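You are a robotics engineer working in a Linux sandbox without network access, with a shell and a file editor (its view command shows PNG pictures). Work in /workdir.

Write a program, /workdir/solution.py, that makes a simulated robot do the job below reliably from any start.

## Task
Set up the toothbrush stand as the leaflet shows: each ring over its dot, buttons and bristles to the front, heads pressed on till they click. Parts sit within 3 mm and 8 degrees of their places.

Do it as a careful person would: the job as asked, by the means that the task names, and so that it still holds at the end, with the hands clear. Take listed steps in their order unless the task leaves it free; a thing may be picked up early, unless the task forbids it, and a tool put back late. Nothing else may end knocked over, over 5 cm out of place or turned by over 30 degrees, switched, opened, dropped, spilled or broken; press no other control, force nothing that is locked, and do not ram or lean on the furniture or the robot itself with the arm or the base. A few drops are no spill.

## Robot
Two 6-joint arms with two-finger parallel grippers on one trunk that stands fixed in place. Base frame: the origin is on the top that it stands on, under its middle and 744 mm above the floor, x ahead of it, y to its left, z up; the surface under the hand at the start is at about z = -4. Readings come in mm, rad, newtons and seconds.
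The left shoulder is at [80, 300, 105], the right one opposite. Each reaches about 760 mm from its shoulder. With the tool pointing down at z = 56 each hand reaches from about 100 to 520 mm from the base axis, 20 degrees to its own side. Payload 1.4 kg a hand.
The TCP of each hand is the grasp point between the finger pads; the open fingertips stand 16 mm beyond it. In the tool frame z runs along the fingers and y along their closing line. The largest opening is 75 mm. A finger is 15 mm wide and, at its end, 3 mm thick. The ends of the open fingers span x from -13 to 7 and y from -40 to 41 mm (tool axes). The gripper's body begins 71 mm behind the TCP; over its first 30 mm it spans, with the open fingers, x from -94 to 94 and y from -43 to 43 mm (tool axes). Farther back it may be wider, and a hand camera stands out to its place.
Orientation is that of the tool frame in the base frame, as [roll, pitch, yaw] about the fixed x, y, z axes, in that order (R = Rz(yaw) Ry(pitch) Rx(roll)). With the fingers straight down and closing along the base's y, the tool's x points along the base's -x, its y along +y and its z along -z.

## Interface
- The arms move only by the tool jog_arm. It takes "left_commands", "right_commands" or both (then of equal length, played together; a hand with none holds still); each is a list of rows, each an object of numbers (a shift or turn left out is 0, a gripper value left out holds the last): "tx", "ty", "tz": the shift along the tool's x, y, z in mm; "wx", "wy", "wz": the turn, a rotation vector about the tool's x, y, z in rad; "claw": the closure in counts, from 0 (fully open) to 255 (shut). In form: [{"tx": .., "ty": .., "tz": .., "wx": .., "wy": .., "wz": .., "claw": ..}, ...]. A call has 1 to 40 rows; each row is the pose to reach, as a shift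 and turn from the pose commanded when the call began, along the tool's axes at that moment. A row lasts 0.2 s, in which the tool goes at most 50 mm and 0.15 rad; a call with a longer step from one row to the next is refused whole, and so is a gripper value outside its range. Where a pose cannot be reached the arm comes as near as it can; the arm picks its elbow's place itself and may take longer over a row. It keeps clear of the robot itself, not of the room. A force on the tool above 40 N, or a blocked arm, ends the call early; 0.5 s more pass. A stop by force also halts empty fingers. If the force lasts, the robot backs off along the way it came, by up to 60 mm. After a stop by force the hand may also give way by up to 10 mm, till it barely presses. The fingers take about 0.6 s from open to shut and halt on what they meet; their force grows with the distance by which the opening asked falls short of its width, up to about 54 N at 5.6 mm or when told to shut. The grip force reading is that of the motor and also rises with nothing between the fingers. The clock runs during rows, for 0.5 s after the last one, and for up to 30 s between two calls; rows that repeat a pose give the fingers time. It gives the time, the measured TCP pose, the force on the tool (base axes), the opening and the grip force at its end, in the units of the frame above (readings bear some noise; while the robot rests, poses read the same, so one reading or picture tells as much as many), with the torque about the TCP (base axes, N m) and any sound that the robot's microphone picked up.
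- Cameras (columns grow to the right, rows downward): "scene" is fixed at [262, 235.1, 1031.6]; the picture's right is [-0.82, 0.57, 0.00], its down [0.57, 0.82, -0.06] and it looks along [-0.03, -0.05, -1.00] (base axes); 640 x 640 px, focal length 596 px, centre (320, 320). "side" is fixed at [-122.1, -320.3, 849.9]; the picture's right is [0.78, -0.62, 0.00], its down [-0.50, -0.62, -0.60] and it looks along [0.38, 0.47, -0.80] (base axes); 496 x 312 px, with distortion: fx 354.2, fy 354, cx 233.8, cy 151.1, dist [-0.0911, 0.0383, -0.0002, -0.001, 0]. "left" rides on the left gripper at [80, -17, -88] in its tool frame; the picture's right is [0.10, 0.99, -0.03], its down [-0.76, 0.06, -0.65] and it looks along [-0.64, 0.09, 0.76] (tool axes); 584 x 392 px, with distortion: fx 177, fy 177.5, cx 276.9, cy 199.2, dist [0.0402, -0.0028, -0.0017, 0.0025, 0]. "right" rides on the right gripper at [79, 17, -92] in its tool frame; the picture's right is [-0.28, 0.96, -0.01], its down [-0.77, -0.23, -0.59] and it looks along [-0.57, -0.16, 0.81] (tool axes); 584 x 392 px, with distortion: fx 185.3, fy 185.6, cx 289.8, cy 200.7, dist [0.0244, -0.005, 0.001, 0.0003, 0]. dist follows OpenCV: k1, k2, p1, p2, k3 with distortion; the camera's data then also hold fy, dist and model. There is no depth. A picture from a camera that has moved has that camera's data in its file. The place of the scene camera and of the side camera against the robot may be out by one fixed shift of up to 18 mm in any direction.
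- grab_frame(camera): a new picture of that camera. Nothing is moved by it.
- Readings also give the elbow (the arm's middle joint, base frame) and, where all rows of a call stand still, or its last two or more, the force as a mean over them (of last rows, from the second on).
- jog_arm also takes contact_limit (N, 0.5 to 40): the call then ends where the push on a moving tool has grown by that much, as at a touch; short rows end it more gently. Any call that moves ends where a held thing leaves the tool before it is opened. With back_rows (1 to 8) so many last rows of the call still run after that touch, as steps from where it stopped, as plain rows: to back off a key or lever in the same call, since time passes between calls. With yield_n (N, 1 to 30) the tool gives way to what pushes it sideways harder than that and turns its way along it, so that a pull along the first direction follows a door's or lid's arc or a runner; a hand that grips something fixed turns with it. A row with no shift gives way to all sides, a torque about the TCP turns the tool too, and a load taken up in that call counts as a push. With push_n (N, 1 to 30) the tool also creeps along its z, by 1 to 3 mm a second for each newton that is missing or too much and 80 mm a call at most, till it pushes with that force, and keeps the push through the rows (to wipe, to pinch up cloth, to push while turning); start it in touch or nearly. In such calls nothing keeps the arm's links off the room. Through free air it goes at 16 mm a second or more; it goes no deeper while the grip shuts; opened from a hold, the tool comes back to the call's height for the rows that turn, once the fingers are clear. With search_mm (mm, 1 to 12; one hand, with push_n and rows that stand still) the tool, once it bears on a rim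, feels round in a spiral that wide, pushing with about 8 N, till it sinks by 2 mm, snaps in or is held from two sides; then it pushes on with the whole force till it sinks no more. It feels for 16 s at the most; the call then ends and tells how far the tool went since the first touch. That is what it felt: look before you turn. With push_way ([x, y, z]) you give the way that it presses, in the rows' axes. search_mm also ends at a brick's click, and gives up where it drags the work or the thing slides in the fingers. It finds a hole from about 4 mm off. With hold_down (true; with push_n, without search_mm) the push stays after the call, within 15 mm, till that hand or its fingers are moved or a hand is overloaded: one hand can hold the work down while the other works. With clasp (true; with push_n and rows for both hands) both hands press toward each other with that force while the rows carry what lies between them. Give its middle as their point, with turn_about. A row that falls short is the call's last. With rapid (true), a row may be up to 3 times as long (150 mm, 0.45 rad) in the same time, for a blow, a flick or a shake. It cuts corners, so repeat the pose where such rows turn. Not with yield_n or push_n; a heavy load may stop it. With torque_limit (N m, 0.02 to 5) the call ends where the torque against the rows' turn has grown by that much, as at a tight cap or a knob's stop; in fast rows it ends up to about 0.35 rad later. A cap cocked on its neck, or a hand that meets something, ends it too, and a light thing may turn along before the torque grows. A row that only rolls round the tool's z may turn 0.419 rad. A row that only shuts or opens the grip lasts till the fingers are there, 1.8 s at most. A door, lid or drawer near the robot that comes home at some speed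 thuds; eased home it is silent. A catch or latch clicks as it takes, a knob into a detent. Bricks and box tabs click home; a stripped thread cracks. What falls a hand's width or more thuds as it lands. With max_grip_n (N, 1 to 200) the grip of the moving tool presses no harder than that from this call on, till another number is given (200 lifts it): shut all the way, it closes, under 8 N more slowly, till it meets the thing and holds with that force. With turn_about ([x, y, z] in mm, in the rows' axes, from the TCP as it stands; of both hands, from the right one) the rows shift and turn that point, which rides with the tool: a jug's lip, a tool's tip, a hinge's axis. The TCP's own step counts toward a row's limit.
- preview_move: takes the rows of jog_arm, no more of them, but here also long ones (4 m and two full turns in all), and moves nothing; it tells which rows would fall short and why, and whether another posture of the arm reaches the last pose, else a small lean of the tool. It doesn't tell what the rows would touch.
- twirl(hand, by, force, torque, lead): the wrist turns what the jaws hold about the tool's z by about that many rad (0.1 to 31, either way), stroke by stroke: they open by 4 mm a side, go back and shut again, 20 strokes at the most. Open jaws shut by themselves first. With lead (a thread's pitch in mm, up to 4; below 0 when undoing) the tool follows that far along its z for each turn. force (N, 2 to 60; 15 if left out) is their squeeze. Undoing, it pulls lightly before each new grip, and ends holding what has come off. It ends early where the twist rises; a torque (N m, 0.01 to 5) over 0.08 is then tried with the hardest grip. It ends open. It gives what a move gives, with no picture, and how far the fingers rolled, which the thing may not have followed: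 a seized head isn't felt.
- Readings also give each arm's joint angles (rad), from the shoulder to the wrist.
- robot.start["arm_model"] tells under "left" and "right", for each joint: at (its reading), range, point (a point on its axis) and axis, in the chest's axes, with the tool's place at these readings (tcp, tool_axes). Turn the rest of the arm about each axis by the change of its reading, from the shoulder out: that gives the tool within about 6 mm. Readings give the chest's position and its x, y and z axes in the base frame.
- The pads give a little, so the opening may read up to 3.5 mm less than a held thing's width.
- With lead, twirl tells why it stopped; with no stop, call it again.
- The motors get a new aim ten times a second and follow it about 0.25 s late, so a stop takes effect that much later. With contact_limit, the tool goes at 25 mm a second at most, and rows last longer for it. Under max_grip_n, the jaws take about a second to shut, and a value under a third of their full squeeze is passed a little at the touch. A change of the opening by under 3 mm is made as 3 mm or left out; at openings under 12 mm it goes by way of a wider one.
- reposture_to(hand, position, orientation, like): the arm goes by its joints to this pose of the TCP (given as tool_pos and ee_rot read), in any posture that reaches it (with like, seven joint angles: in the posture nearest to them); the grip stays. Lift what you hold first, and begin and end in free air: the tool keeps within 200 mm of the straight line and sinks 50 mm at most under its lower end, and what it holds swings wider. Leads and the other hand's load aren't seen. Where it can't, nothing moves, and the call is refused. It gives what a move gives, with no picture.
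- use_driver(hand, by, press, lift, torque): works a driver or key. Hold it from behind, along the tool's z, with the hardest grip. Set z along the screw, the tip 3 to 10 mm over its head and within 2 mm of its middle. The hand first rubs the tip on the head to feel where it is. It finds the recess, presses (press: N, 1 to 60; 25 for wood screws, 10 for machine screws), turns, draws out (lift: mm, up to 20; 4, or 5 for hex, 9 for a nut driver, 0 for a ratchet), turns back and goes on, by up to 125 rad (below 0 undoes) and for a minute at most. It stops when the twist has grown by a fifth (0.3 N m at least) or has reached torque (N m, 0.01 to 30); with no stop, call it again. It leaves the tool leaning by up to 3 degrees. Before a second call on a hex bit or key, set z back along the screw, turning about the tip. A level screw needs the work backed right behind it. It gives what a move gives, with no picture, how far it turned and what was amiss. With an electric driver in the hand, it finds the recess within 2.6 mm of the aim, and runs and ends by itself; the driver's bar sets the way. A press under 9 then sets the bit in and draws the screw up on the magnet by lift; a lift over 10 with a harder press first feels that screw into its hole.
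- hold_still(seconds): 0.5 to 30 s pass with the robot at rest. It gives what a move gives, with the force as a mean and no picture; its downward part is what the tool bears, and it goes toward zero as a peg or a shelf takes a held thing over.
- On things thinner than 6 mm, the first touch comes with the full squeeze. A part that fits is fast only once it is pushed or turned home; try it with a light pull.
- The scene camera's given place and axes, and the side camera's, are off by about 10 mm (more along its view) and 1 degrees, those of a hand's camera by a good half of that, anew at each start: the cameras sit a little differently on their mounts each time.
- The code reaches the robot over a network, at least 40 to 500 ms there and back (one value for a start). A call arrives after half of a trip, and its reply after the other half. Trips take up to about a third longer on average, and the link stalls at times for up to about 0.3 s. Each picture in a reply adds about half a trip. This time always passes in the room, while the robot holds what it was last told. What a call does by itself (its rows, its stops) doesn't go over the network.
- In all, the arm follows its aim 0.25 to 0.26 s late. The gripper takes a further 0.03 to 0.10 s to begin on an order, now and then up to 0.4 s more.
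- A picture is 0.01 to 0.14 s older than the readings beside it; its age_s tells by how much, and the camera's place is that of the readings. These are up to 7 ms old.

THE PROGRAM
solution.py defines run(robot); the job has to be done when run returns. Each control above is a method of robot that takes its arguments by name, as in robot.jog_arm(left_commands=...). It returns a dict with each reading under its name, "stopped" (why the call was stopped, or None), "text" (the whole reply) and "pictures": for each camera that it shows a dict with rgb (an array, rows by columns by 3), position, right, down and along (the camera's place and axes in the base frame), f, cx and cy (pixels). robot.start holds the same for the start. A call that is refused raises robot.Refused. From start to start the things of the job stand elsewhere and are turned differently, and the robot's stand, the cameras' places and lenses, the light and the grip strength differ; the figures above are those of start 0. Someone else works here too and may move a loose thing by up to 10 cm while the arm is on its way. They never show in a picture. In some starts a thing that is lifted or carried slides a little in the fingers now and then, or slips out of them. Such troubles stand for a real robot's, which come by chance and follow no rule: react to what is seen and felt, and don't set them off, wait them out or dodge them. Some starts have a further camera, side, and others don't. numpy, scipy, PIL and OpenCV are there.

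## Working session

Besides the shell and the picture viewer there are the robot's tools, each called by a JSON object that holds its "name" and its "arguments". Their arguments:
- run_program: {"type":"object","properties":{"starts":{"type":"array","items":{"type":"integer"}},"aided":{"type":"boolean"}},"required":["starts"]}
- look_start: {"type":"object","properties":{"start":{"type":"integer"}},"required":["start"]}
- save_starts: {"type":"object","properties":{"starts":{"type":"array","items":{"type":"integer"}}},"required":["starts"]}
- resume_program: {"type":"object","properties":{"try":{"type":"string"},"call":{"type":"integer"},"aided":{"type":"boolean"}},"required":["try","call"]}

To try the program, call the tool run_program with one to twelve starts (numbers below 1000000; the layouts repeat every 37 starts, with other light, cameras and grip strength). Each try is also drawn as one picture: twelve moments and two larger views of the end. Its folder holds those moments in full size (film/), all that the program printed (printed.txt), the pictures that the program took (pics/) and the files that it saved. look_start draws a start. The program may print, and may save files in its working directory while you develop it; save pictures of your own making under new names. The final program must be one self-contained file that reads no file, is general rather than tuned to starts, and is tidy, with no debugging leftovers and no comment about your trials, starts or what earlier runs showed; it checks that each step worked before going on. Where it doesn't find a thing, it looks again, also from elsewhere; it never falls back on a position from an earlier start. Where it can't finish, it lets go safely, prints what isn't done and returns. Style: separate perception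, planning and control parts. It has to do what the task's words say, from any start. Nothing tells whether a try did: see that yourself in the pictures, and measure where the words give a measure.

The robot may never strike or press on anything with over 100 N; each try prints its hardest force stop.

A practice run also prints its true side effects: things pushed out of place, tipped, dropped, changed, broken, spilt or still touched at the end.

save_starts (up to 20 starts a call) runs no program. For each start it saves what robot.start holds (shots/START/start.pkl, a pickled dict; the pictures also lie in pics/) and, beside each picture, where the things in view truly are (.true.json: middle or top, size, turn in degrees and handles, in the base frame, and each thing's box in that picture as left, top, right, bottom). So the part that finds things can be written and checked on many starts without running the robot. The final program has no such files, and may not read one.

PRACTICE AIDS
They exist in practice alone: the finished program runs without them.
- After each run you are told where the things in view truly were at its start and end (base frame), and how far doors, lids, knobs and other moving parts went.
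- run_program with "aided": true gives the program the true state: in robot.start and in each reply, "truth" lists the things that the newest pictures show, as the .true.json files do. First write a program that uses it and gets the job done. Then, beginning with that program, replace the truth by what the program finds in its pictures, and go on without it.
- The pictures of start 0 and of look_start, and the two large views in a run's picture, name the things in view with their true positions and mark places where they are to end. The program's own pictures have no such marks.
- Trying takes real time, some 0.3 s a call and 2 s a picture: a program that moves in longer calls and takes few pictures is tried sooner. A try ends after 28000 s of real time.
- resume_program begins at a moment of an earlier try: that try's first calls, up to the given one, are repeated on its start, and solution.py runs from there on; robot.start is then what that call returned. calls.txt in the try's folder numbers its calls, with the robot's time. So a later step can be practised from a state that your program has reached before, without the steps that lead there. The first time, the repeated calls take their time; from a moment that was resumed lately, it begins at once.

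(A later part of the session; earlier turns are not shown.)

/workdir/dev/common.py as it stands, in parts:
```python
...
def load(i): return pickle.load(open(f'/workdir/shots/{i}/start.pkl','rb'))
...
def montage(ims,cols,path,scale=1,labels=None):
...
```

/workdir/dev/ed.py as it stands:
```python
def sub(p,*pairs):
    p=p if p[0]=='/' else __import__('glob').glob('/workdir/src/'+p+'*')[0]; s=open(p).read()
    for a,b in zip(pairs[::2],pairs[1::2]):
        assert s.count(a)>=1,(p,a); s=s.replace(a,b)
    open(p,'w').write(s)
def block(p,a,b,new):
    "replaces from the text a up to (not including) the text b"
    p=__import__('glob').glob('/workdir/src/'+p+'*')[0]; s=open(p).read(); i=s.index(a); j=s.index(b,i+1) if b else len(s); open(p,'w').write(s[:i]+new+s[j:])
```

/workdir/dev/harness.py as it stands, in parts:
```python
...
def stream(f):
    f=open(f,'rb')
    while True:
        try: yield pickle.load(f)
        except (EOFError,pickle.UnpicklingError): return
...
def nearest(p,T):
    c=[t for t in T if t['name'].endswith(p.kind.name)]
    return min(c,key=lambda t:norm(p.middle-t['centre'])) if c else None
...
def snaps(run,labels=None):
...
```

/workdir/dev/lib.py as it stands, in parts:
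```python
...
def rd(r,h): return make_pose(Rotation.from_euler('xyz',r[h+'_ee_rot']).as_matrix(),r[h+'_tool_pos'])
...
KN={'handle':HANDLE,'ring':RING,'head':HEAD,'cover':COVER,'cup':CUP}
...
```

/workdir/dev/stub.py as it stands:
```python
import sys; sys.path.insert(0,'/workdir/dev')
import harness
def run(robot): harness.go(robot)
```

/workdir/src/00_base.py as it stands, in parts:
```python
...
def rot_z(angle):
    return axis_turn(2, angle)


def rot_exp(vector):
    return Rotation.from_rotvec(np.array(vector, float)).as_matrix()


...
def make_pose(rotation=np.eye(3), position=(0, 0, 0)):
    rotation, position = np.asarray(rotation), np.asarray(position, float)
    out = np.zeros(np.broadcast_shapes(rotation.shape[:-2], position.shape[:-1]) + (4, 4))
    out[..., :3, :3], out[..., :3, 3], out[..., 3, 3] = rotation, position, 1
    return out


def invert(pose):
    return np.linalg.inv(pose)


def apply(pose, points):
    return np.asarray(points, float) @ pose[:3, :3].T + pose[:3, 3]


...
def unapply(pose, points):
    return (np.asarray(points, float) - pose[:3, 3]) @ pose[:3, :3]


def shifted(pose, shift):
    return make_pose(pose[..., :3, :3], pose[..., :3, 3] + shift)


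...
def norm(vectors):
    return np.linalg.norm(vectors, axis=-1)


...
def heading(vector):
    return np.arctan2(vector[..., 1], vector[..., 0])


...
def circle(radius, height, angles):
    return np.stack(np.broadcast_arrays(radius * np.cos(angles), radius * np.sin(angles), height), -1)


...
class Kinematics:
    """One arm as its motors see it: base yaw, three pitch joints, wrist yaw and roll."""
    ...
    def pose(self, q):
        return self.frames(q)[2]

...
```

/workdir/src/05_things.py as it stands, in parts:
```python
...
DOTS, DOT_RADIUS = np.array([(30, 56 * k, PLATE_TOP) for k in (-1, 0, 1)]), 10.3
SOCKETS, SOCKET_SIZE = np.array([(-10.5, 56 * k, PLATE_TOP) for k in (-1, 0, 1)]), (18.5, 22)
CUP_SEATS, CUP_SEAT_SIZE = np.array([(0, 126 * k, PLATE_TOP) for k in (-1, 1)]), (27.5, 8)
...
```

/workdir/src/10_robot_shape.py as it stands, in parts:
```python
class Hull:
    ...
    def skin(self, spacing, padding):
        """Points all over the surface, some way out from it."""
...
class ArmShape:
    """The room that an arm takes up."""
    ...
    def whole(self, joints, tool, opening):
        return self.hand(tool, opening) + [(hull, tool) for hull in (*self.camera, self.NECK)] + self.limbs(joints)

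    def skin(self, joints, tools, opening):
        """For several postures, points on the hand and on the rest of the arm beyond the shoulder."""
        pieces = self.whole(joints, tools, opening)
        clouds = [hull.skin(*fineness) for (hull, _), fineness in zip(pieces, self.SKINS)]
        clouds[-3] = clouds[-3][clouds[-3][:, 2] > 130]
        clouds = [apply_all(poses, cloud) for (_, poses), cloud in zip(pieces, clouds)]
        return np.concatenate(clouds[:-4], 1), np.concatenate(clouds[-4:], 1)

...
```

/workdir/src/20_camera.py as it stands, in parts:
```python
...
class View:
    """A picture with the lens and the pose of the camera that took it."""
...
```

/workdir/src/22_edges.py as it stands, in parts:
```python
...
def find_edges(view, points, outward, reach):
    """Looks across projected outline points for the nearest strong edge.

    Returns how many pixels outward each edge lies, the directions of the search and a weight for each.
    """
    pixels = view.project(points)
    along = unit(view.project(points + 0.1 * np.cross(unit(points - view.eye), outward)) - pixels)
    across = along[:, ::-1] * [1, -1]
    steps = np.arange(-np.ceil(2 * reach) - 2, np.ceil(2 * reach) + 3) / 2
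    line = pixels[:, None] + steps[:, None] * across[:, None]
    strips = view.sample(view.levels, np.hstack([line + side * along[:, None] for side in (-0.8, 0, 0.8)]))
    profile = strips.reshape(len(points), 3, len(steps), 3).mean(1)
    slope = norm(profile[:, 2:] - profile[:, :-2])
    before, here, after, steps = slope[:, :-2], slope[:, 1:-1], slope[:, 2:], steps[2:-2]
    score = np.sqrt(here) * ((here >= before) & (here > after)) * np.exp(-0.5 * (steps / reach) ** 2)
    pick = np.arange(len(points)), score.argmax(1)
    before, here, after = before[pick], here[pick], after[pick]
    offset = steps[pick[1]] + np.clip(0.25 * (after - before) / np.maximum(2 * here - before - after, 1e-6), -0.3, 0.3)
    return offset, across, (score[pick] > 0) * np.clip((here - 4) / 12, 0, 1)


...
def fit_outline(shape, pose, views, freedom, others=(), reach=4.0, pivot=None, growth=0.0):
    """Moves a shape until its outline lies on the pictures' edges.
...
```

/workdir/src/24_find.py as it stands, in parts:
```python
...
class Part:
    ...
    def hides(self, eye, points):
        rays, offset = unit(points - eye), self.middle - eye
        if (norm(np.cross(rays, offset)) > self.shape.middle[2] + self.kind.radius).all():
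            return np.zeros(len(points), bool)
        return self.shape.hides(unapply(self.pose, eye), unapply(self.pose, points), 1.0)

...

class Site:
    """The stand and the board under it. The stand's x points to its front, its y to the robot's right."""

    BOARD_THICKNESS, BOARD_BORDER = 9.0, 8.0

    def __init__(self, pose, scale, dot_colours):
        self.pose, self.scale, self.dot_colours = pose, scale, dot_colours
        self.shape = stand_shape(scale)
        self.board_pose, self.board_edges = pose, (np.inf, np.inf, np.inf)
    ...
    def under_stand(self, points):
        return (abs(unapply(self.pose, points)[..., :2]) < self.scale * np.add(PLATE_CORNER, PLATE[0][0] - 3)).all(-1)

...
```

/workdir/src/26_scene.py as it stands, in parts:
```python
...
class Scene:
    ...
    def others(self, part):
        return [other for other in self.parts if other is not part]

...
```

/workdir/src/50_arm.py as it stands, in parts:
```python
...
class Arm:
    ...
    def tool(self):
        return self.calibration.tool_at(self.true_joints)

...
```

```bash
cd /workdir && cp dev/stub.py solution.py && cd dev && cat > t47.py <<'EOF'
from lib import *
import re,collections
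D=[]
for st in (1,23):
    s,out=pickle.load(open(f'/workdir/runs/020_start{st}/probe.pkl','rb')); K={h:Kinematics(s,h) for h in HANDS}; M={h:invert(rd(s,h))@View(h,s['pictures'][h]).pose for h in HANDS}; SH={h:ArmShape(K[h],M[h]) for h in HANDS}; c=collections.Counter()
    for h,op,Q,t in out:
        m=re.search(r'\(row (\d+): ([^;]*); short by ([\d.]+)',t)
        if not m: c['ok']+=1; continue
        k=int(m[1])-1; c[m[2][-8:],min(k,3)]+=1
        if k>2 and 'body' in m[2]:
            j=max(k-float(m[3])/2,1); q=Q[int(j)]+(j%1)*(Q[int(j)+1]-Q[int(j)]); T=K[h].pose(q); W=SH[h].whole(q,T,op); P=[apply(p,hh.skin(5,0)) for hh,p in W]
            D.append(dict(st=st,h=h,op=op,q=q,T=T,M=M[h],base=K[h].base*[1,1,0],U=W[10][1],short=float(m[3]),G=dict(tip=np.vstack([P[0],P[3]]),fing=np.vstack([P[1],P[2],P[4],P[5]]),palm=P[6],cam=P[7],strut=P[8],neck=P[9])))
    if __name__=='__main__': print(c,[M[h][:3,3] for h in HANDS])
box=lambda X,size:(lambda d:norm(np.maximum(d,0))+np.minimum(d.max(-1),0))(abs(X)-size)
if __name__=='__main__':
    R=collections.defaultdict(list)
    for d in D:
        g={}
        for n,X in d['G'].items():
            Y=X-d['base']; e=box(Y,(42,109,38)); g[n,'foot']=(e.min(),Y[e.argmin()],unapply(d['T'],X[e.argmin()]))
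            Y=unapply(d['U'],X); e=norm(Y-np.clip(Y[:,2:],0,264)*UP)-44; g[n,'up']=(e.min(),Y[e.argmin()],unapply(d['T'],X[e.argmin()]))
        k=min(g,key=lambda k:g[k][0]); R[k+(d['st'],d['h'][0]) if k[0]=='cam' else k+(d['op'],)].append(g[k])
    for k in sorted(R,key=str): print(k,len(R[k]),np.percentile([x[0] for x in R[k]],[0,10,50,90,100]).round())
    print(np.percentile([d['short'] for d in D],[0,50,100]))
    im=np.full((500,1500,3),255,np.uint8)
    for k in R:
        col=dict(tip=(0,160,0),fing=(0,0,255),palm=(0,200,200),cam=(255,0,0) if k[2]==1 else (255,150,0)).get(k[0],(0,0,0))
        for e,Y,Z in R[k]:
            if k[1]=='up': cv2.circle(im,(int(250+3*Y[1]),int(300-3*Y[0])),2,col,-1); cv2.circle(im,(int(600+3*Y[0]),int(350-2*Y[2])),2,col,-1)
            else: cv2.circle(im,(int(1150+2*Y[1]),int(200-2*Y[0])),2,col,-1); cv2.circle(im,(int(1150+2*Y[1]),int(450-2*Y[2])),2,col,-1)
    for p in ((250,300),(600,350),(1150,200),(1150,450)): cv2.drawMarker(im,p,(0,0,0))
    Image.fromarray(im).save('/workdir/pics/a.png')
EOF
python3 t47.py
```

```text
Counter({("t's body", 3): 755, ('houlder)', 0): 28, 'ok': 27}) [array([ 86.15, -11.45, -92.23]), array([ 76.62,  12.43, -90.96])]
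Counter({("t's body", 3): 758, 'ok': 27, ('houlder)', 0): 25}) [array([ 83.86, -19.27, -91.12]), array([ 87.07,  12.83, -93.86])]
('cam', 'foot', 1, 'l') 4 [-2. -1.  1.  4.  4.]
('cam', 'foot', 1, 'r') 2 [ 7.  7.  8.  9. 10.]
('cam', 'foot', 23, 'l') 1 [-2. -2. -2. -2. -2.]
('cam', 'foot', 23, 'r') 1 [-1. -1. -1. -1. -1.]
('cam', 'up', 1, 'l') 146 [-26. -19. -11.   3.  11.]
('cam', 'up', 1, 'r') 116 [-19. -13.  -6.   3.  14.]
('cam', 'up', 23, 'l') 144 [-24. -18. -10.   0.   7.]
('cam', 'up', 23, 'r') 100 [-23. -18. -13.   5.  11.]
('fing', 'foot', 36) 131 [-8. -4.  3. 11. 14.]
('fing', 'foot', 66) 22 [-10.  -4.   5.  10.  12.]
('fing', 'up', 36) 217 [-2.  1.  3.  5. 16.]
('fing', 'up', 66) 89 [-2.  0.  3.  6. 14.]
('neck', 'up', 36) 1 [1. 1. 1. 1. 1.]
('palm', 'foot', 36) 2 [-5. -5. -4. -4. -4.]
('palm', 'up', 36) 245 [-12.  -5.   2.   5.  13.]
('palm', 'up', 66) 15 [-8. -7.  1.  5.  6.]
('strut', 'up', 36) 1 [11. 11. 11. 11. 11.]
('tip', 'foot', 36) 226 [-13.  -7.   2.  12.  19.]
('tip', 'foot', 66) 50 [-23.  -5.   3.  11.  19.]
[3. 4. 6.]
```

View /workdir/pics/a.png

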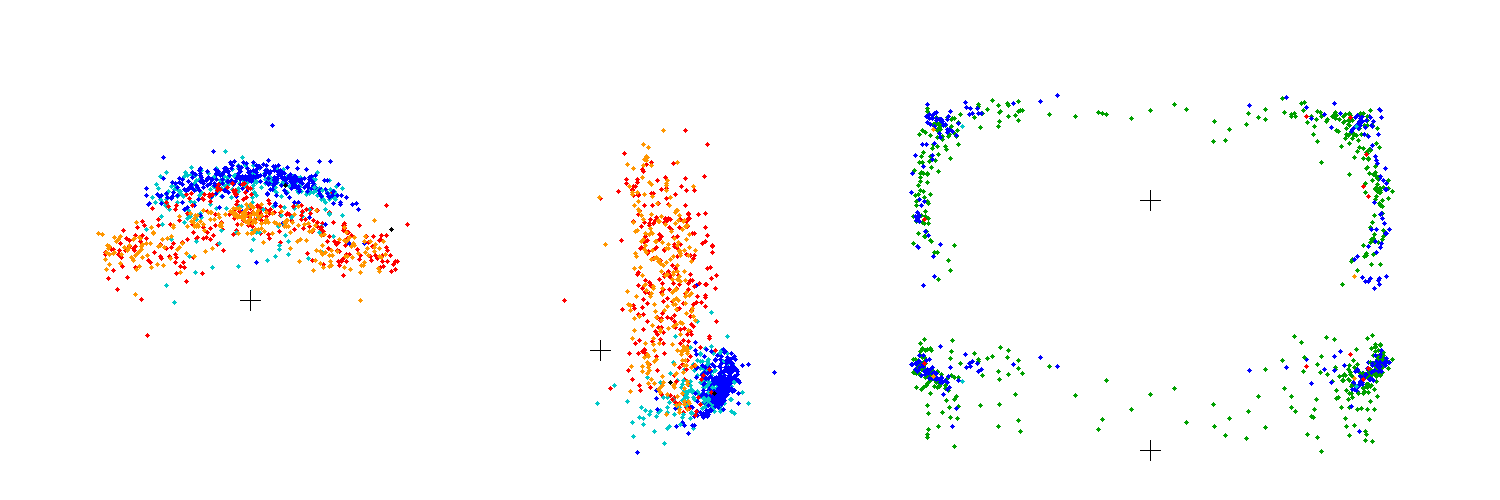

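```bash
cd /workdir/dev && python3 - <<'EOF'
from ed import *
sub('/workdir/dev/t47.py',"(Q[int(j)+1]-Q[int(j)]); T","(Q[int(j)+1]-Q[int(j)])+VAL[h][:6]; T","SH={h:ArmShape(K[h],M[h]) for h in HANDS};","VAL=pickle.load(open(f'cache/012_start{st}.pkl','rb'))[1]; M={h:M[h]@make_pose(rot_exp(VAL[h][21:24]),VAL[h][18:21]*int(sys.argv[1])) for h in HANDS}; SH={h:ArmShape(K[h],M[h]) for h in HANDS};")
EOF
python3 t47.py 1; python3 t47.py 0 | grep cam
```

```text
Counter({("t's body", 3): 755, ('houlder)', 0): 28, 'ok': 27}) [array([ 81.94, -11.38, -88.35]), array([ 70.73,  17.58, -82.61])]
Counter({("t's body", 3): 758, 'ok': 27, ('houlder)', 0): 25}) [array([ 89.27, -26.09, -88.48]), array([ 89.73,   9.57, -88.32])]
('cam', 'foot', 1, 'l') 5 [-2. -2.  3.  7. 10.]
('cam', 'foot', 1, 'r') 2 [3. 3. 3. 4. 4.]
('cam', 'foot', 23, 'l') 1 [3. 3. 3. 3. 3.]
('cam', 'foot', 23, 'r') 4 [ 7.  9. 12. 13. 14.]
('cam', 'up', 1, 'l') 138 [-26. -20. -13.   2.  11.]
('cam', 'up', 1, 'r') 125 [-15.  -9.   0.  11.  19.]
('cam', 'up', 23, 'l') 146 [-37. -31. -19.   5.  20.]
('cam', 'up', 23, 'r') 113 [-19. -12.   0.  15.  26.]
('fing', 'foot', 36) 128 [-12.  -4.   7.  21.  31.]
('fing', 'foot', 66) 14 [-10.  -7.  -3.   2.   4.]
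('fing', 'up', 36) 242 [-13. -10.  -3.  20.  23.]
('fing', 'up', 66) 98 [-12. -11.  -5.  -1.  24.]
('neck', 'up', 36) 1 [7. 7. 7. 7. 7.]
('palm', 'foot', 36) 4 [3. 4. 5. 6. 7.]
('palm', 'up', 36) 221 [-19. -11.   2.  18.  28.]
('palm', 'up', 66) 19 [-16. -14.  -4.   5.   9.]
('strut', 'up', 66) 1 [-8. -8. -8. -8. -8.]
('tip', 'foot', 36) 204 [-23. -11.   5.  20.  34.]
('tip', 'foot', 66) 47 [-30. -11.   0.  11.  22.]
[3. 4. 6.]
('cam', 'foot', 1, 'l') 3 [-2. -2. -1.  1.  2.]
('cam', 'foot', 1, 'r') 2 [6. 6. 7. 7. 7.]
('cam', 'foot', 23, 'l') 1 [4. 4. 4. 4. 4.]
('cam', 'foot', 23, 'r') 3 [ 7.  8. 12. 16. 16.]
('cam', 'up', 1, 'l') 137 [-29. -23. -15.   2.  11.]
('cam', 'up', 1, 'r') 122 [-15. -10.  -2.   6.  17.]
('cam', 'up', 23, 'l') 142 [-30. -24. -15.   1.  18.]
('cam', 'up', 23, 'r') 112 [-18.  -9.   1.  13.  29.]
```

View /workdir/pics/a.png

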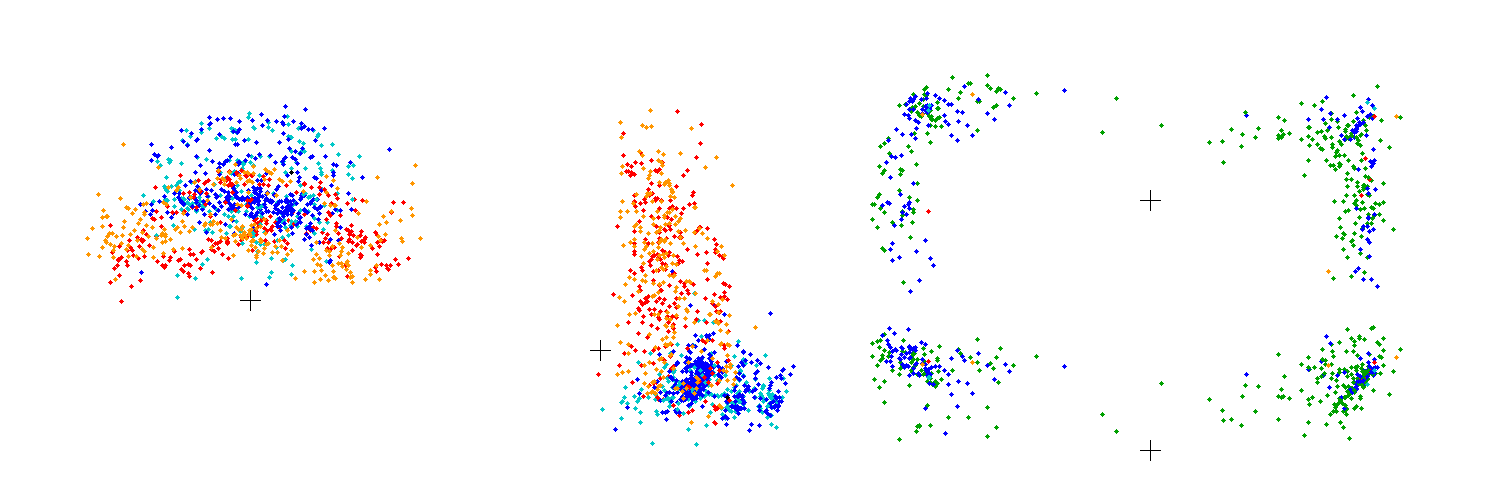

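```bash
cd /workdir && for s in 2 5 9; do grep "   press" runs/018_start$s/log.txt | sed -E 's/ +press//; s/ +/ /g; s/False//' | awk 'NR<=12 || NR%2==0' | head -20 | paste -sd'|' ; echo; done; cd dev; cat > t48.py <<'EOF'
from harness import *
for st in (1,2,4,5,9,20):
    last={}
    for e in stream(f'/workdir/runs/018_start{st}/snaps.pkl'):
        if e['label']=='inspect' and any(t['name'].endswith('stand') for t in e['truth']): T=e['truth']; site=e['site']
    s=[t for t in T if t['name'].endswith('stand')][0]; P=make_pose(rot_z(np.radians(s['yaw']-90)),[*s['centre'][:2],s['foot_top_z'][0]])
    print(st,'scale %.3f'%site.scale,s['size'],(site.pose[:3,3]-P[:3,3]).round(1),' '.join('%s%s'%(t['name'].split()[-1][:2],(unapply(P,t['centre'])/site.scale).round(1)) for t in T if t['name'].split()[-1] in KN and (abs(unapply(P,t['centre'])[:2])<[40,160]).all()))
EOF
python3 t48.py
```

```text
281 3.00 [-0.9 1. 1.2] [-0.79 0.87 0.57] |282 6.00 [-0.1 0.5 4.1] [-1.56 0.96 0.33] |283 9.00 [-0.4 0.2 5.9] [-1.87 0.86 -1.37] |284 12.00 [-0.8 -0.4 8.4] [-1.8 0.7 -1.42] |285 15.00 [ 0.5 0. 10.7] [-1.65 1.22 -1.79] |286 18.00 [ 0. -0.4 14.7] [-1.09 0.96 -3.03] |287 21.00 [ 0.5 -0.5 16.2] [-0.92 2. -6.91] True|288 17.00 [-0.6 -0.6 15.8] [-0.18 0.96 -7.16] True|289 13.00 [-1.2 1.2 11.9] [ 0.33 0.8 -7.54] True|290 9.00 [-1.3 0.5 8.5] [ 0.22 0.67 -7.6 ] True|291 5.00 [-1.2 2.1 5. ] [-0.28 -0.19 -8.16] True|292 1.00 [-1.2 2.2 1.7] [-0.86 -0.61 -9.01] True|350 6.00 [-0.2 -0.2 3.2] [-0.47 0.71 3.31] |352 12.00 [-1.4 0.2 8.5] [-0.21 0.49 3.72] |354 18.00 [-1.6 0.1 13. ] [-0.16 0.92 4.13] |356 24.00 [-0.6 -0.1 17.2] [0.08 1.06 4.26] |358 30.00 [-0.6 -0.4 24.1] [0.03 1.07 3.1 ] |360 36.00 [-1.4 -0.4 29.6] [ 0.52 0.79 -0.28] |362 42.00 [-0.3 0.7 32.2] [0.48 0.95 0.18] |364 41.00 [-1.5 1. 31.6]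 [ 0.7 0.9 -0.01] 

318 3.00 [0.1 0.5 2.3] [0.18 0.24 0.94] |319 6.00 [ 0.4 -0.2 3. ] [-0.83 2.1 0.55] |320 9.00 [ 0.1 -0.1 5.8] [-1.17 2.01 -1.13] |321 12.00 [ 1. -0.3 9. ] [-0.36 1.9 -1.35] |322 15.00 [ 1.2 0.5 12.2] [-0.33 0.62 -1.67] |323 18.00 [ 0.3 0.6 14.8] [-0.6 0.58 -2.45] |324 21.00 [ 1. 0.6 14.1] [-1.88 0.8 -5.69] True|325 17.00 [-0.1 0.6 14.6] [ 1.28 0.56 -6.43] True|326 13.00 [-0.8 0.4 10.5] [ 0.73 -0.28 -6.99] True|327 9.00 [-0.9 -0.6 7.8] [ 0.55 -0.36 -7.43] True|328 5.00 [-0.2 0.2 2.6] [ 0.62 -0.14 -7.82] True|329 1.00 [ 0.9 -0.2 0.3] [ 0.22 0.32 -8.44] True

286 3.00 [-0.1 0.1 2.5] [-0.96 -1.11 1.54] |287 6.00 [-1.1 -0.8 2.8] [-0.28 1.21 0.99] |288 9.00 [-0.5 -1.2 6.2] [-0.12 3.04 -0.09] |289 12.00 [-2.1 -0.4 7.7] [-0.63 1.88 -0.44] |290 15.00 [ 0.8 0.1 11.9] [ 0.49 2.4 -0.86] |291 18.00 [-0.1 -1. 13.9] [ 0.69 1.75 -1.39] |292 21.00 [-0.8 -0.4 14.2] [-0.33 0.13 -4.75] True|293 17.00 [-0.4 0.7 14.9] [ 1.02 0.35 -5.99] True|294 13.00 [ 0.1 1. 12.2] [ 0.82 0.34 -6.23] True|295 9.00 [ 0.6 -0.1 7.1] [ 0.41 -0.36 -6.23] True|296 5.00 [ 0.2 -0.3 3.7] [ 0.49 0.34 -6.42] True|297 1.00 [-0.2 0.2 1.9] [-0.16 -0.65 -6.91] True

1 scale 0.963 [312.0, 96.0, 39.0] [-0.6 -0.3 -0.1] ha[-11.9  55.4  94.5] ha[-10.8 -56.2  94.5] ha[-11.8  -0.3  94.5] ri[-11.6  56.4 147.5]
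2 scale 0.958 [309.0, 95.0, 38.0] [ 0.  -0.3  1.2] ha[-11.7   0.1  95. ] ha[-12.   56.2  95. ] ri[-11.7   0.1 147.2] co[ -9.6   0.4 214.1] ha[-11.3 -56.1  95. ] ri[-12.   56.2 147.2] he[ -9.6   0.4 188. ] he[ -8.2  64.3 197.4]
4 scale 0.926 [300.0, 92.0, 37.0] [-0.2  1.   0.7] ha[-10.9  55.1  95.1] ha[-10.8  -0.6  95.1] ha[-10.8 -56.4  95.1]
5 scale 0.964 [314.0, 97.0, 39.0] [-2.1  0.1  2.4] ha[-11.9  55.8  95.4] ri[-12.3 -55.9 147.3] ha[-11.6   0.1  95.4] ri[-11.4  -1.  147.3] ha[-11.2 -55.7  95.4] ri[-10.9  56.  147.3] he[-10.  -56.5 188.7]
9 scale 0.943 [306.0, 95.0, 38.0] [-1.3 -0.1  2.1] ha[-12.7  -0.2  95.5] ri[-12.8 -55.4 147.5] ha[-11.6  56.   95.5] ri[-11.7  -0.2 147.5] ha[-11.7 -56.4  95.5] ri[-12.6  56.  147.5] he[-11.7 -56.4 189.9]
20 scale 0.995 [323.0, 100.0, 40.0] [-0.4  0.2  1.6] ha[-12.    1.1  94.5] ha[-11.2  56.5  94.5] ha[-11.9 -55.5  94.5] cu[  -1.9 -125.9   57.3] cu[ -0.2 125.1  57.3]
```

```bash
cd /workdir/dev && cat > t49.py <<'EOF'
from harness import *
ims=[];L=[]
for run,ns in (('018_start2',(93,187,274,280,416,422)),('018_start5',(373,383)),('018_start20',(295,296,297,298,299,294,293,292,291,290))):
    for l,n,V,S,p,T in snaps(run,('hover','down')):
        if n in ns and len(ims)<9: ims.append(V[0].rgb[::-1,::-1][:,90:-90]); L.append(f'{l} {n}')
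montage(ims,3,'a.png',1.2,L)
EOF
python3 t49.py
```

```text
(no output)
```

View /workdir/pics/a.png

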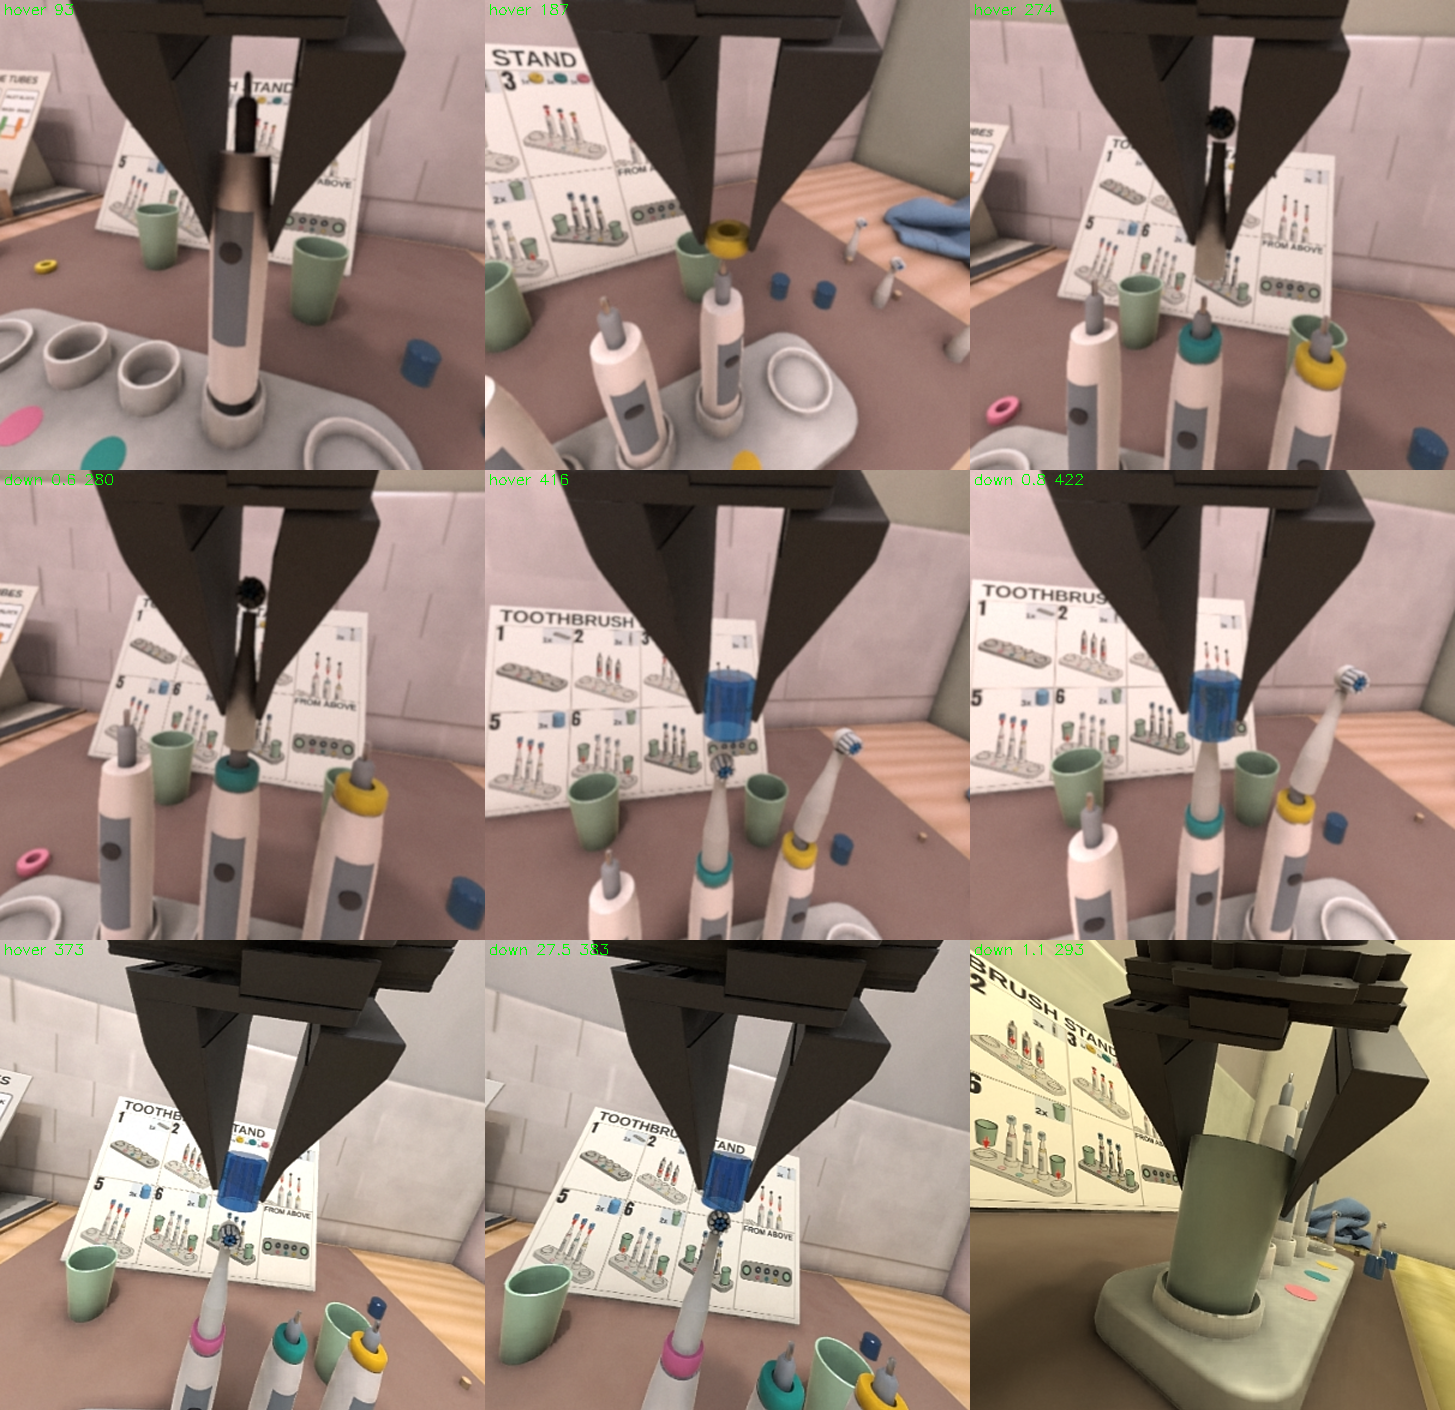

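```bash
cd /workdir/dev && python3 - <<'EOF'
from ed import *
sub('05','(-10.5, 56 * k','(-11.4, 56 * k')
sub('24','class Site:','''class Group:
    """Several things that are fitted as one, in the base frame."""

    def __init__(self, site, parts):
        self.things, self.parts = [site] + parts, parts

    def outline(self, eye):
        rows = []
        for thing in self.things:
            points, outward = thing.shape.outline(unapply(thing.pose, eye))
            row = np.hstack([apply(thing.pose, points), outward @ thing.pose[:3, :3].T])
            for part in self.parts:
                row = row if part is thing else row[~part.hides(eye, row[:, :3])]
            rows.append(row)
        return np.hsplit(np.vstack(rows), 2)


class Site:''')
EOF
cat > t50.py <<'EOF'
from harness import *
lib.debug=lambda *a:None
mode=sys.argv[1]
if mode!='sqrt':
    g=dict(lin=1,sq=1.6)[mode]
    src=open('../src/22_edges.py').read().replace("    slope = norm(profile[:, 2:] - profile[:, :-2])\n",f"    mean=np.maximum(profile.mean(1,keepdims=True),0)+12; profile=(np.maximum(profile,0)+12)**{g}/{g}/mean**({g}-.5)*11\n    slope = norm(profile[:, 2:] - profile[:, :-2])\n").replace('view.levels','view.rgb.astype(np.float32)')
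    exec(src,lib.__dict__)
rows=[]
for run in sys.argv[2:]:
    for l,n,V,S,p,T in snaps(run,('hover',)):
        v=V[0]; placed=[q for q in S.others(p) if S.site.under_stand(q.middle)]; foot=p.pose[:3,3]
        v.doubt=.05; R=v.tool[:3,:3]
        f=lib.fit_outline(p.shape,p.pose,[v],block_diag(R*[1.3,.5,1.3],R*[.01,.015,.01]),(),3,pivot=v.tool[:3,3])
        g=lib.fit_outline(Group(S.site,placed),np.eye(4),[v],np.diag([1.3,1.3,1.3,.003,.003,.003]),[p],3,pivot=foot)
        under=[q for q in placed if norm((q.middle-foot)[:2])<12 and q.kind is HANDLE]
        if under: tb=under[0].middle; tt=np.array(nearest(under[0],T)['centre']) if nearest(under[0],T) else tb*np.nan
        else: tb=S.site.pose[:3,3]+[0,0,20*S.site.scale]; tt=np.array([t for t in T if t['name'].endswith('stand')][0]['centre'])
        mid=lambda P:apply(P,p.shape.middle+[.6*(p.kind is HEAD),0,0]); true=nearest(p,T)['centre']-tt; F=rot_z(heading(foot-v.eye)); dt=apply(g.pose,foot)-foot
        e0=(mid(p.pose)-tb-true)@F; dh=(mid(f.pose)-mid(p.pose))@F; rows.append(np.r_[e0,e0+dh,e0+dh-dt@F])
        if os.environ.get('V'): print(run[-2:],n,p.kind.name[:4],'open',e0.round(1),'held',dh.round(1),'%.2f'%f.support,'tgt',(dt@F).round(1),'%.2f'%g.support,'->',rows[-1][6:].round(1))
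rows=np.array(rows); rows=rows[abs(rows).max(1)<9]; print(mode,len(rows),'mean',rows.mean(0),'\n   sd',rows.std(0))
EOF
R="018_start1 018_start2 018_start4 018_start5 018_start9 018_start20"; (V=1 python3 t50.py lin $R > /tmp/a.txt & python3 t50.py sqrt $R; python3 t50.py sq $R; wait); cat /tmp/a.txt
```

```text
sqrt 37 mean [-0.47  0.19 -0.09 -0.28 -0.15  0.09 -0.43 -0.05  0.43] 
   sd [1.33 0.95 0.94 1.49 0.91 0.89 1.27 0.79 1.02]
sq 37 mean [-0.47  0.19 -0.09 -0.36 -0.15  0.19 -0.67 -0.01  0.75] 
   sd [1.33 0.95 0.94 1.51 0.9  0.9  1.3  0.78 0.99]
t1 93 hand open [ 1.5 -0.3 -0.4] held [-0.  -1.2  0.3] 0.95 tgt [ 1.7 -0.6 -0.9] 0.94 -> [-0.3 -0.9  0.8]
t1 127 hand open [ 0.1  0.3 -0.3] held [ 0.9 -0.8  0.7] 0.96 tgt [ 1.8 -0.6  0.3] 0.88 -> [-0.8  0.1  0.1]
t1 157 hand open [-0.   2.1 -0. ] held [-0.1 -0.7  0.3] 0.85 tgt [0.8 0.1 0.1] 0.78 -> [-0.9  1.2  0.3]
t1 210 ring open [-2.   0.9 -1. ] held [-0.4 -1.   0.5] 1.00 tgt [-0.2  0.1 -1.2] 0.91 -> [-2.2 -0.2  0.6]
t2 93 hand open [-0.5 -1.3 -0.7] held [1.1 0.8 0. ] 0.93 tgt [ 1.6 -0.2 -1.2] 0.98 -> [-1.  -0.3  0.6]
t2 125 hand open [-0.7  0.5 -1.5] held [ 0.2 -0.7  0.5] 0.95 tgt [ 1.2  0.7 -1.8] 0.83 -> [-1.6 -0.8  0.8]
t2 155 hand open [ 0.7  0.1 -1. ] held [-0.2  0.3  0.1] 0.98 tgt [ 0.3  0.7 -0.9] 0.79 -> [ 0.2 -0.3 -0. ]
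t2 187 ring open [-0.7  0.3  1.2] held [-1.  -0.1 -0.2] 1.00 tgt [ 0.3  0.1 -1.3] 0.92 -> [-2.   0.1  2.3]
t2 215 ring open [-1.7 -0.8  0.9] held [ 0.  -0.5  0.3] 1.00 tgt [-0.5 -0.3 -0.6] 0.92 -> [-1.2 -0.9  1.8]
t2 274 head open [0.1 0.9 1.5] held [ 0.2 -0.3  0.1] 0.76 tgt [-0.1  0.8 -0.3] 0.86 -> [ 0.3 -0.1  1.8]
t2 317 head open [1.2 0.6 1.2] held [ 1.5 -0.  -0.9] 0.97 tgt [ 0.4  0.2 -0.4] 0.76 -> [2.4 0.3 0.8]
t2 416 cove open [-0.7  0.4 -0.2] held [1.1 0.1 0.4] 0.82 tgt [ 0.1  0.  -0.6] 0.77 -> [0.4 0.5 0.8]
t2 444 cove open [-1.   2.4 -0.7] held [-0.4 -0.4  0.5] 0.65 tgt [ 0.3  0.1 -1.2] 0.65 -> [-1.7  1.9  0.9]
t4 91 hand open [ 1.1  0.1 -0.8] held [ 0.1 -0.2 -0. ] 0.97 tgt [ 0.9 -0.3 -0.6] 0.93 -> [ 0.4  0.2 -0.2]
t4 119 hand open [ 1.2  0.  -0.3] held [-0.3 -0.3  0.2] 0.95 tgt [ 1.2  0.1 -0.5] 0.96 -> [-0.2 -0.4  0.5]
t4 155 hand open [ 1.2  0.5 -2.1] held [ 0.2 -0.2 -0.4] 0.95 tgt [ 0.5 -0.1 -0.3] 0.86 -> [ 0.9  0.3 -2.2]
t4 206 ring open [ 1.7 -3.  -0.8] held [-0.  -0.1 -0.8] 0.95 tgt [-1.  -0.1  0.3] 0.84 -> [ 2.7 -3.1 -1.8]
t5 88 hand open [ 0.3 -0.7 -0.1] held [ 0.9 -0.3  0.2] 0.94 tgt [ 1.4 -0.6 -0.3] 0.98 -> [-0.2 -0.5  0.4]
t5 119 hand open [-1.8  0.1 -0.8] held [ 0.9 -0.9  0.7] 0.97 tgt [-0.7 -0.8 -0.5] 0.71 -> [-0.1  0.   0.4]
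t5 167 hand open [-0.4  1.  -0.4] held [-0.3 -1.2 -0.1] 0.96 tgt [ 0.1 -0.1 -0.3] 0.87 -> [-0.8 -0.2 -0.2]
t5 218 ring open [-2.3  0.4 -0.1] held [ 0.5 -0.7  1. ] 1.00 tgt [-2.1 -0.8  0.9] 0.79 -> [ 0.3  0.5 -0.1]
t5 249 ring open [-0.9  0.4  1.7] held [-0.6 -0.6  0.3] 1.00 tgt [-1.9 -0.2  0.4] 0.78 -> [ 0.4 -0.   1.5]
t5 276 ring open [-3.7  1.2  0.6] held [-0.2 -0.9  0.5] 1.00 tgt [-1. -0. -1.] 0.82 -> [-2.8  0.3  2.1]
t5 310 head open [-2.  -0.8  0.3] held [ 0.8 -0.1 -0.8] 0.90 tgt [ 0.6 -0.8 -1.7] 0.83 -> [-1.8 -0.   1.2]
t5 373 cove open [-3.8  0.3 -0.6] held [-0.3 -0.2  0.5] 1.00 tgt [-0.6  0.8 -1. ] 0.82 -> [-3.4 -0.8  0.9]
t9 94 hand open [ 0.2 -0.9 -0. ] held [ 0.1 -0.   0.3] 0.97 tgt [ 0.9 -1.1 -0.7] 0.98 -> [-0.6  0.1  0.9]
t9 123 hand open [-1.5  0.9 -0.7] held [ 0.9 -0.1  0.4] 0.90 tgt [-0.   1.3 -0.8] 0.88 -> [-0.5 -0.4  0.5]
t9 153 hand open [-0.6  0.4 -0. ] held [0.4 0.1 0.2] 0.97 tgt [0.1 1.  1. ] 0.83 -> [-0.4 -0.6 -0.8]
t9 182 ring open [-0.8 -0.6  0.1] held [0.2 0.1 0.4] 1.00 tgt [-0.8  0.1  0.8] 0.86 -> [ 0.2 -0.6 -0.2]
t9 213 ring open [-0.4  1.6 -0. ] held [ 0.  -0.5  0.4] 1.00 tgt [-0.2  0.1  0. ] 0.88 -> [-0.2  1.   0.4]
t9 241 ring open [-1.5  0.8  0.8] held [-0.4  0.3  0.4] 0.97 tgt [-0.1  0.4 -0.7] 0.85 -> [-1.9  0.6  1.8]
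t9 275 head open [-1.3 -0.6  2. ] held [-0.1  0.1 -0.3] 0.96 tgt [ 0.4 -0.3 -1.2] 0.84 -> [-1.7 -0.3  2.9]
20 92 hand open [0.  0.6 0.3] held [ 1.3 -0.3  0.3] 0.98 tgt [-0.2 -0.1  0.6] 0.98 -> [1.5 0.3 0. ]
20 124 hand open [-0.3  0.6 -2.2] held [-0.2 -0.3  1.3] 0.94 tgt [ 0.9 -0.7 -0.1] 0.83 -> [-1.3  1.  -0.9]
20 179 hand open [-0.7 -0.3 -0. ] held [-0.2 -0.7 -0.2] 0.96 tgt [ 1.4 -1.5 -1. ] 1.00 -> [-2.3  0.5  0.8]
20 286 cup open [ 0.4 -0.3  0.8] held [-1.  -0.2  0.4] 0.77 tgt [-0.1 -0.5 -0. ] 0.83 -> [-0.5  0.1  1.2]
20 323 cup open [ 2.  -0.5  0.1] held [-0.4 -0.7  0.6] 0.95 tgt [ 1.4 -1.2  0.1] 0.78 -> [0.2 0.  0.7]
lin 37 mean [-0.47  0.19 -0.09 -0.32 -0.15  0.13 -0.56 -0.03  0.58] 
   sd [1.33 0.95 0.94 1.49 0.9  0.91 1.29 0.78 1.02]
```

```bash
cd /workdir/dev && python3 - <<'EOF'
from ed import *
sub('/workdir/dev/t47.py',"+VAL[h][:6]; T","; T","M={h:M[h]@make_pose(rot_exp(VAL[h][21:24]),VAL[h][18:21]*int(sys.argv[1])) for h in HANDS}; ","")
EOF
cat > t51.py <<'EOF'
from t47 import *
print([t for *_,t in out if 'row 5,' in t][0][:300])
D=[d for d in D if d['q'][2]<2.85][::2]
TF=np.array([shifted(d['T'],-d['base']) for d in D]); TU=np.array([invert(d['U'])@d['T'] for d in D]); TY=np.array([make_pose(rot_z(-d['q'][0]))@shifted(d['T'],-d['base']) for d in D]); MM=np.array([d['M'] for d in D]); OP=np.array([d['op'] for d in D])
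g=np.linspace(0,1,6); U=np.array([p for p in itertools.product(g,g,g) if sum(c in(0,1) for c in p)>=1])
x0=dict(fx0=-96,fx1=6,fy=27,fz0=-66,fz1=-40,fo=.5, tx0=-10,tx1=6,ty=5,tz1=16,tz0=-30, px0=-96,px1=8,py=44,pz0=-100,pz1=-63, cx0=-15,cx1=15,cy0=-12,cy1=22,cz0=-34,cz1=0, bx=42,by=109,bz=38, ux=30,uy=48,uz=30, kx=60,ky=40,kz=125)
def gaps(x):
    p=type('P',(),dict(zip(x0,x))); w=p.fo*(OP-36)+18; B=lambda a,b:(lambda a,b:a[...,None,:]+U*(b-a)[...,None,:])(np.stack(np.broadcast_arrays(*a),-1),np.stack(np.broadcast_arrays(*b),-1))
    ap=lambda T,X:X@T[:,:3,:3].swapaxes(1,2)+T[:,None,:3,3]
    X=np.concatenate([B((p.fx0,-p.fy-w,p.fz0),(p.fx1,p.fy+w,p.fz1)),B((p.tx0,-p.ty-w,p.tz0),(p.tx1,p.ty+w,p.tz1)),B((p.px0+0*w,-p.py,p.pz0),(p.px1+0*w,p.py,p.pz1)),ap(MM,B((p.cx0,p.cy0,p.cz0),(p.cx1,p.cy1,p.cz1)))],1)
    return np.array([box(ap(TF,X),(p.bx,p.by,p.bz)).min(1),box(ap(TU,X)-[0,0,132],(p.ux,p.uy,132+p.uz)).min(1),box(ap(TY,X)-[0,0,90],(p.kx,p.ky,p.kz-90)).min(1)])
xs=np.array(list(x0.values()),float); sg=np.where(xs==.5,.3,10)
print(np.percentile(gaps(xs).min(0),[0,2,10,50,90,98,100]))
r=least_squares(lambda x:np.r_[gaps(x).min(0),(x-xs)/sg],xs,loss='soft_l1',f_scale=1.5,x_scale=sg,max_nfev=30)
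print({k:round(float(v),1) for k,v in zip(x0,r.x)}); G=gaps(r.x)
for k in range(3): m=G.argmin(0)==k; print(m.sum(),np.percentile(G[k,m],[0,2,10,50,90,98,100]) if m.any() else '')
EOF
time OMP_NUM_THREADS=1 python3 t51.py
```

```text
Traceback (most recent call last):
  File "/workdir/dev/t51.py", line 2, in <module>
    print([t for *_,t in out if 'row 5,' in t][0][:300])
          ~~~~~~~~~~~~~~~~~~~~~~~~~~~~~~~~~~~~^^^
IndexError: list index out of range

real	0m2.544s
user	0m2.385s
sys	0m0.148s
```

```bash
cd /workdir/dev && sed -i "s/print(\[t for \*_,t in out if 'row 5,' in t\]\[0\]\[:300\])/print(out[3][3][:300])/" t51.py && time OMP_NUM_THREADS=1 python3 t51.py
```

```text
left hand would fall short: row 17, 18, 19, 20, 21, 22, 23, 24, 25, 26, 27, 28, 29, 30, 31, 32, 33, 34, 35, 36, 37, 38, 39, 40 (row 17: the arm would meet the robot's body; short by 5.0 mm and 0.0 rad; no clear posture reaches the last pose from here)
[-25.12 -16.76 -11.07  -2.93   5.99  12.7   17.  ]
{'fx0': -86.6, 'fx1': 10.3, 'fy': 31.3, 'fz0': -87.5, 'fz1': -47.0, 'fo': 0.5, 'tx0': -24.9, 'tx1': 11.2, 'ty': 16.3, 'tz1': 9.7, 'tz0': -52.8, 'px0': -108.9, 'px1': 11.2, 'py': 44.6, 'pz0': -80.1, 'pz1': -52.3, 'cx0': 18.0, 'cx1': -19.0, 'cy0': -2.8, 'cy1': 64.2, 'cz0': -34.9, 'cz1': 13.0, 'bx': 28.2, 'by': 99.6, 'bz': 63.0, 'ux': 33.8, 'uy': 25.1, 'uz': 24.6, 'kx': 56.0, 'ky': 14.9, 'kz': 120.3}
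250 [-11.03  -6.8   -4.16  -0.08   4.44   7.74  10.42]
403 [-16.71  -8.76  -4.38  -0.17   4.3   10.49  14.33]
104 [-10.71  -4.99  -3.24  -0.14   3.69   5.53   8.13]
real	1m34.542s
user	1m21.819s
sys	0m12.701s
```

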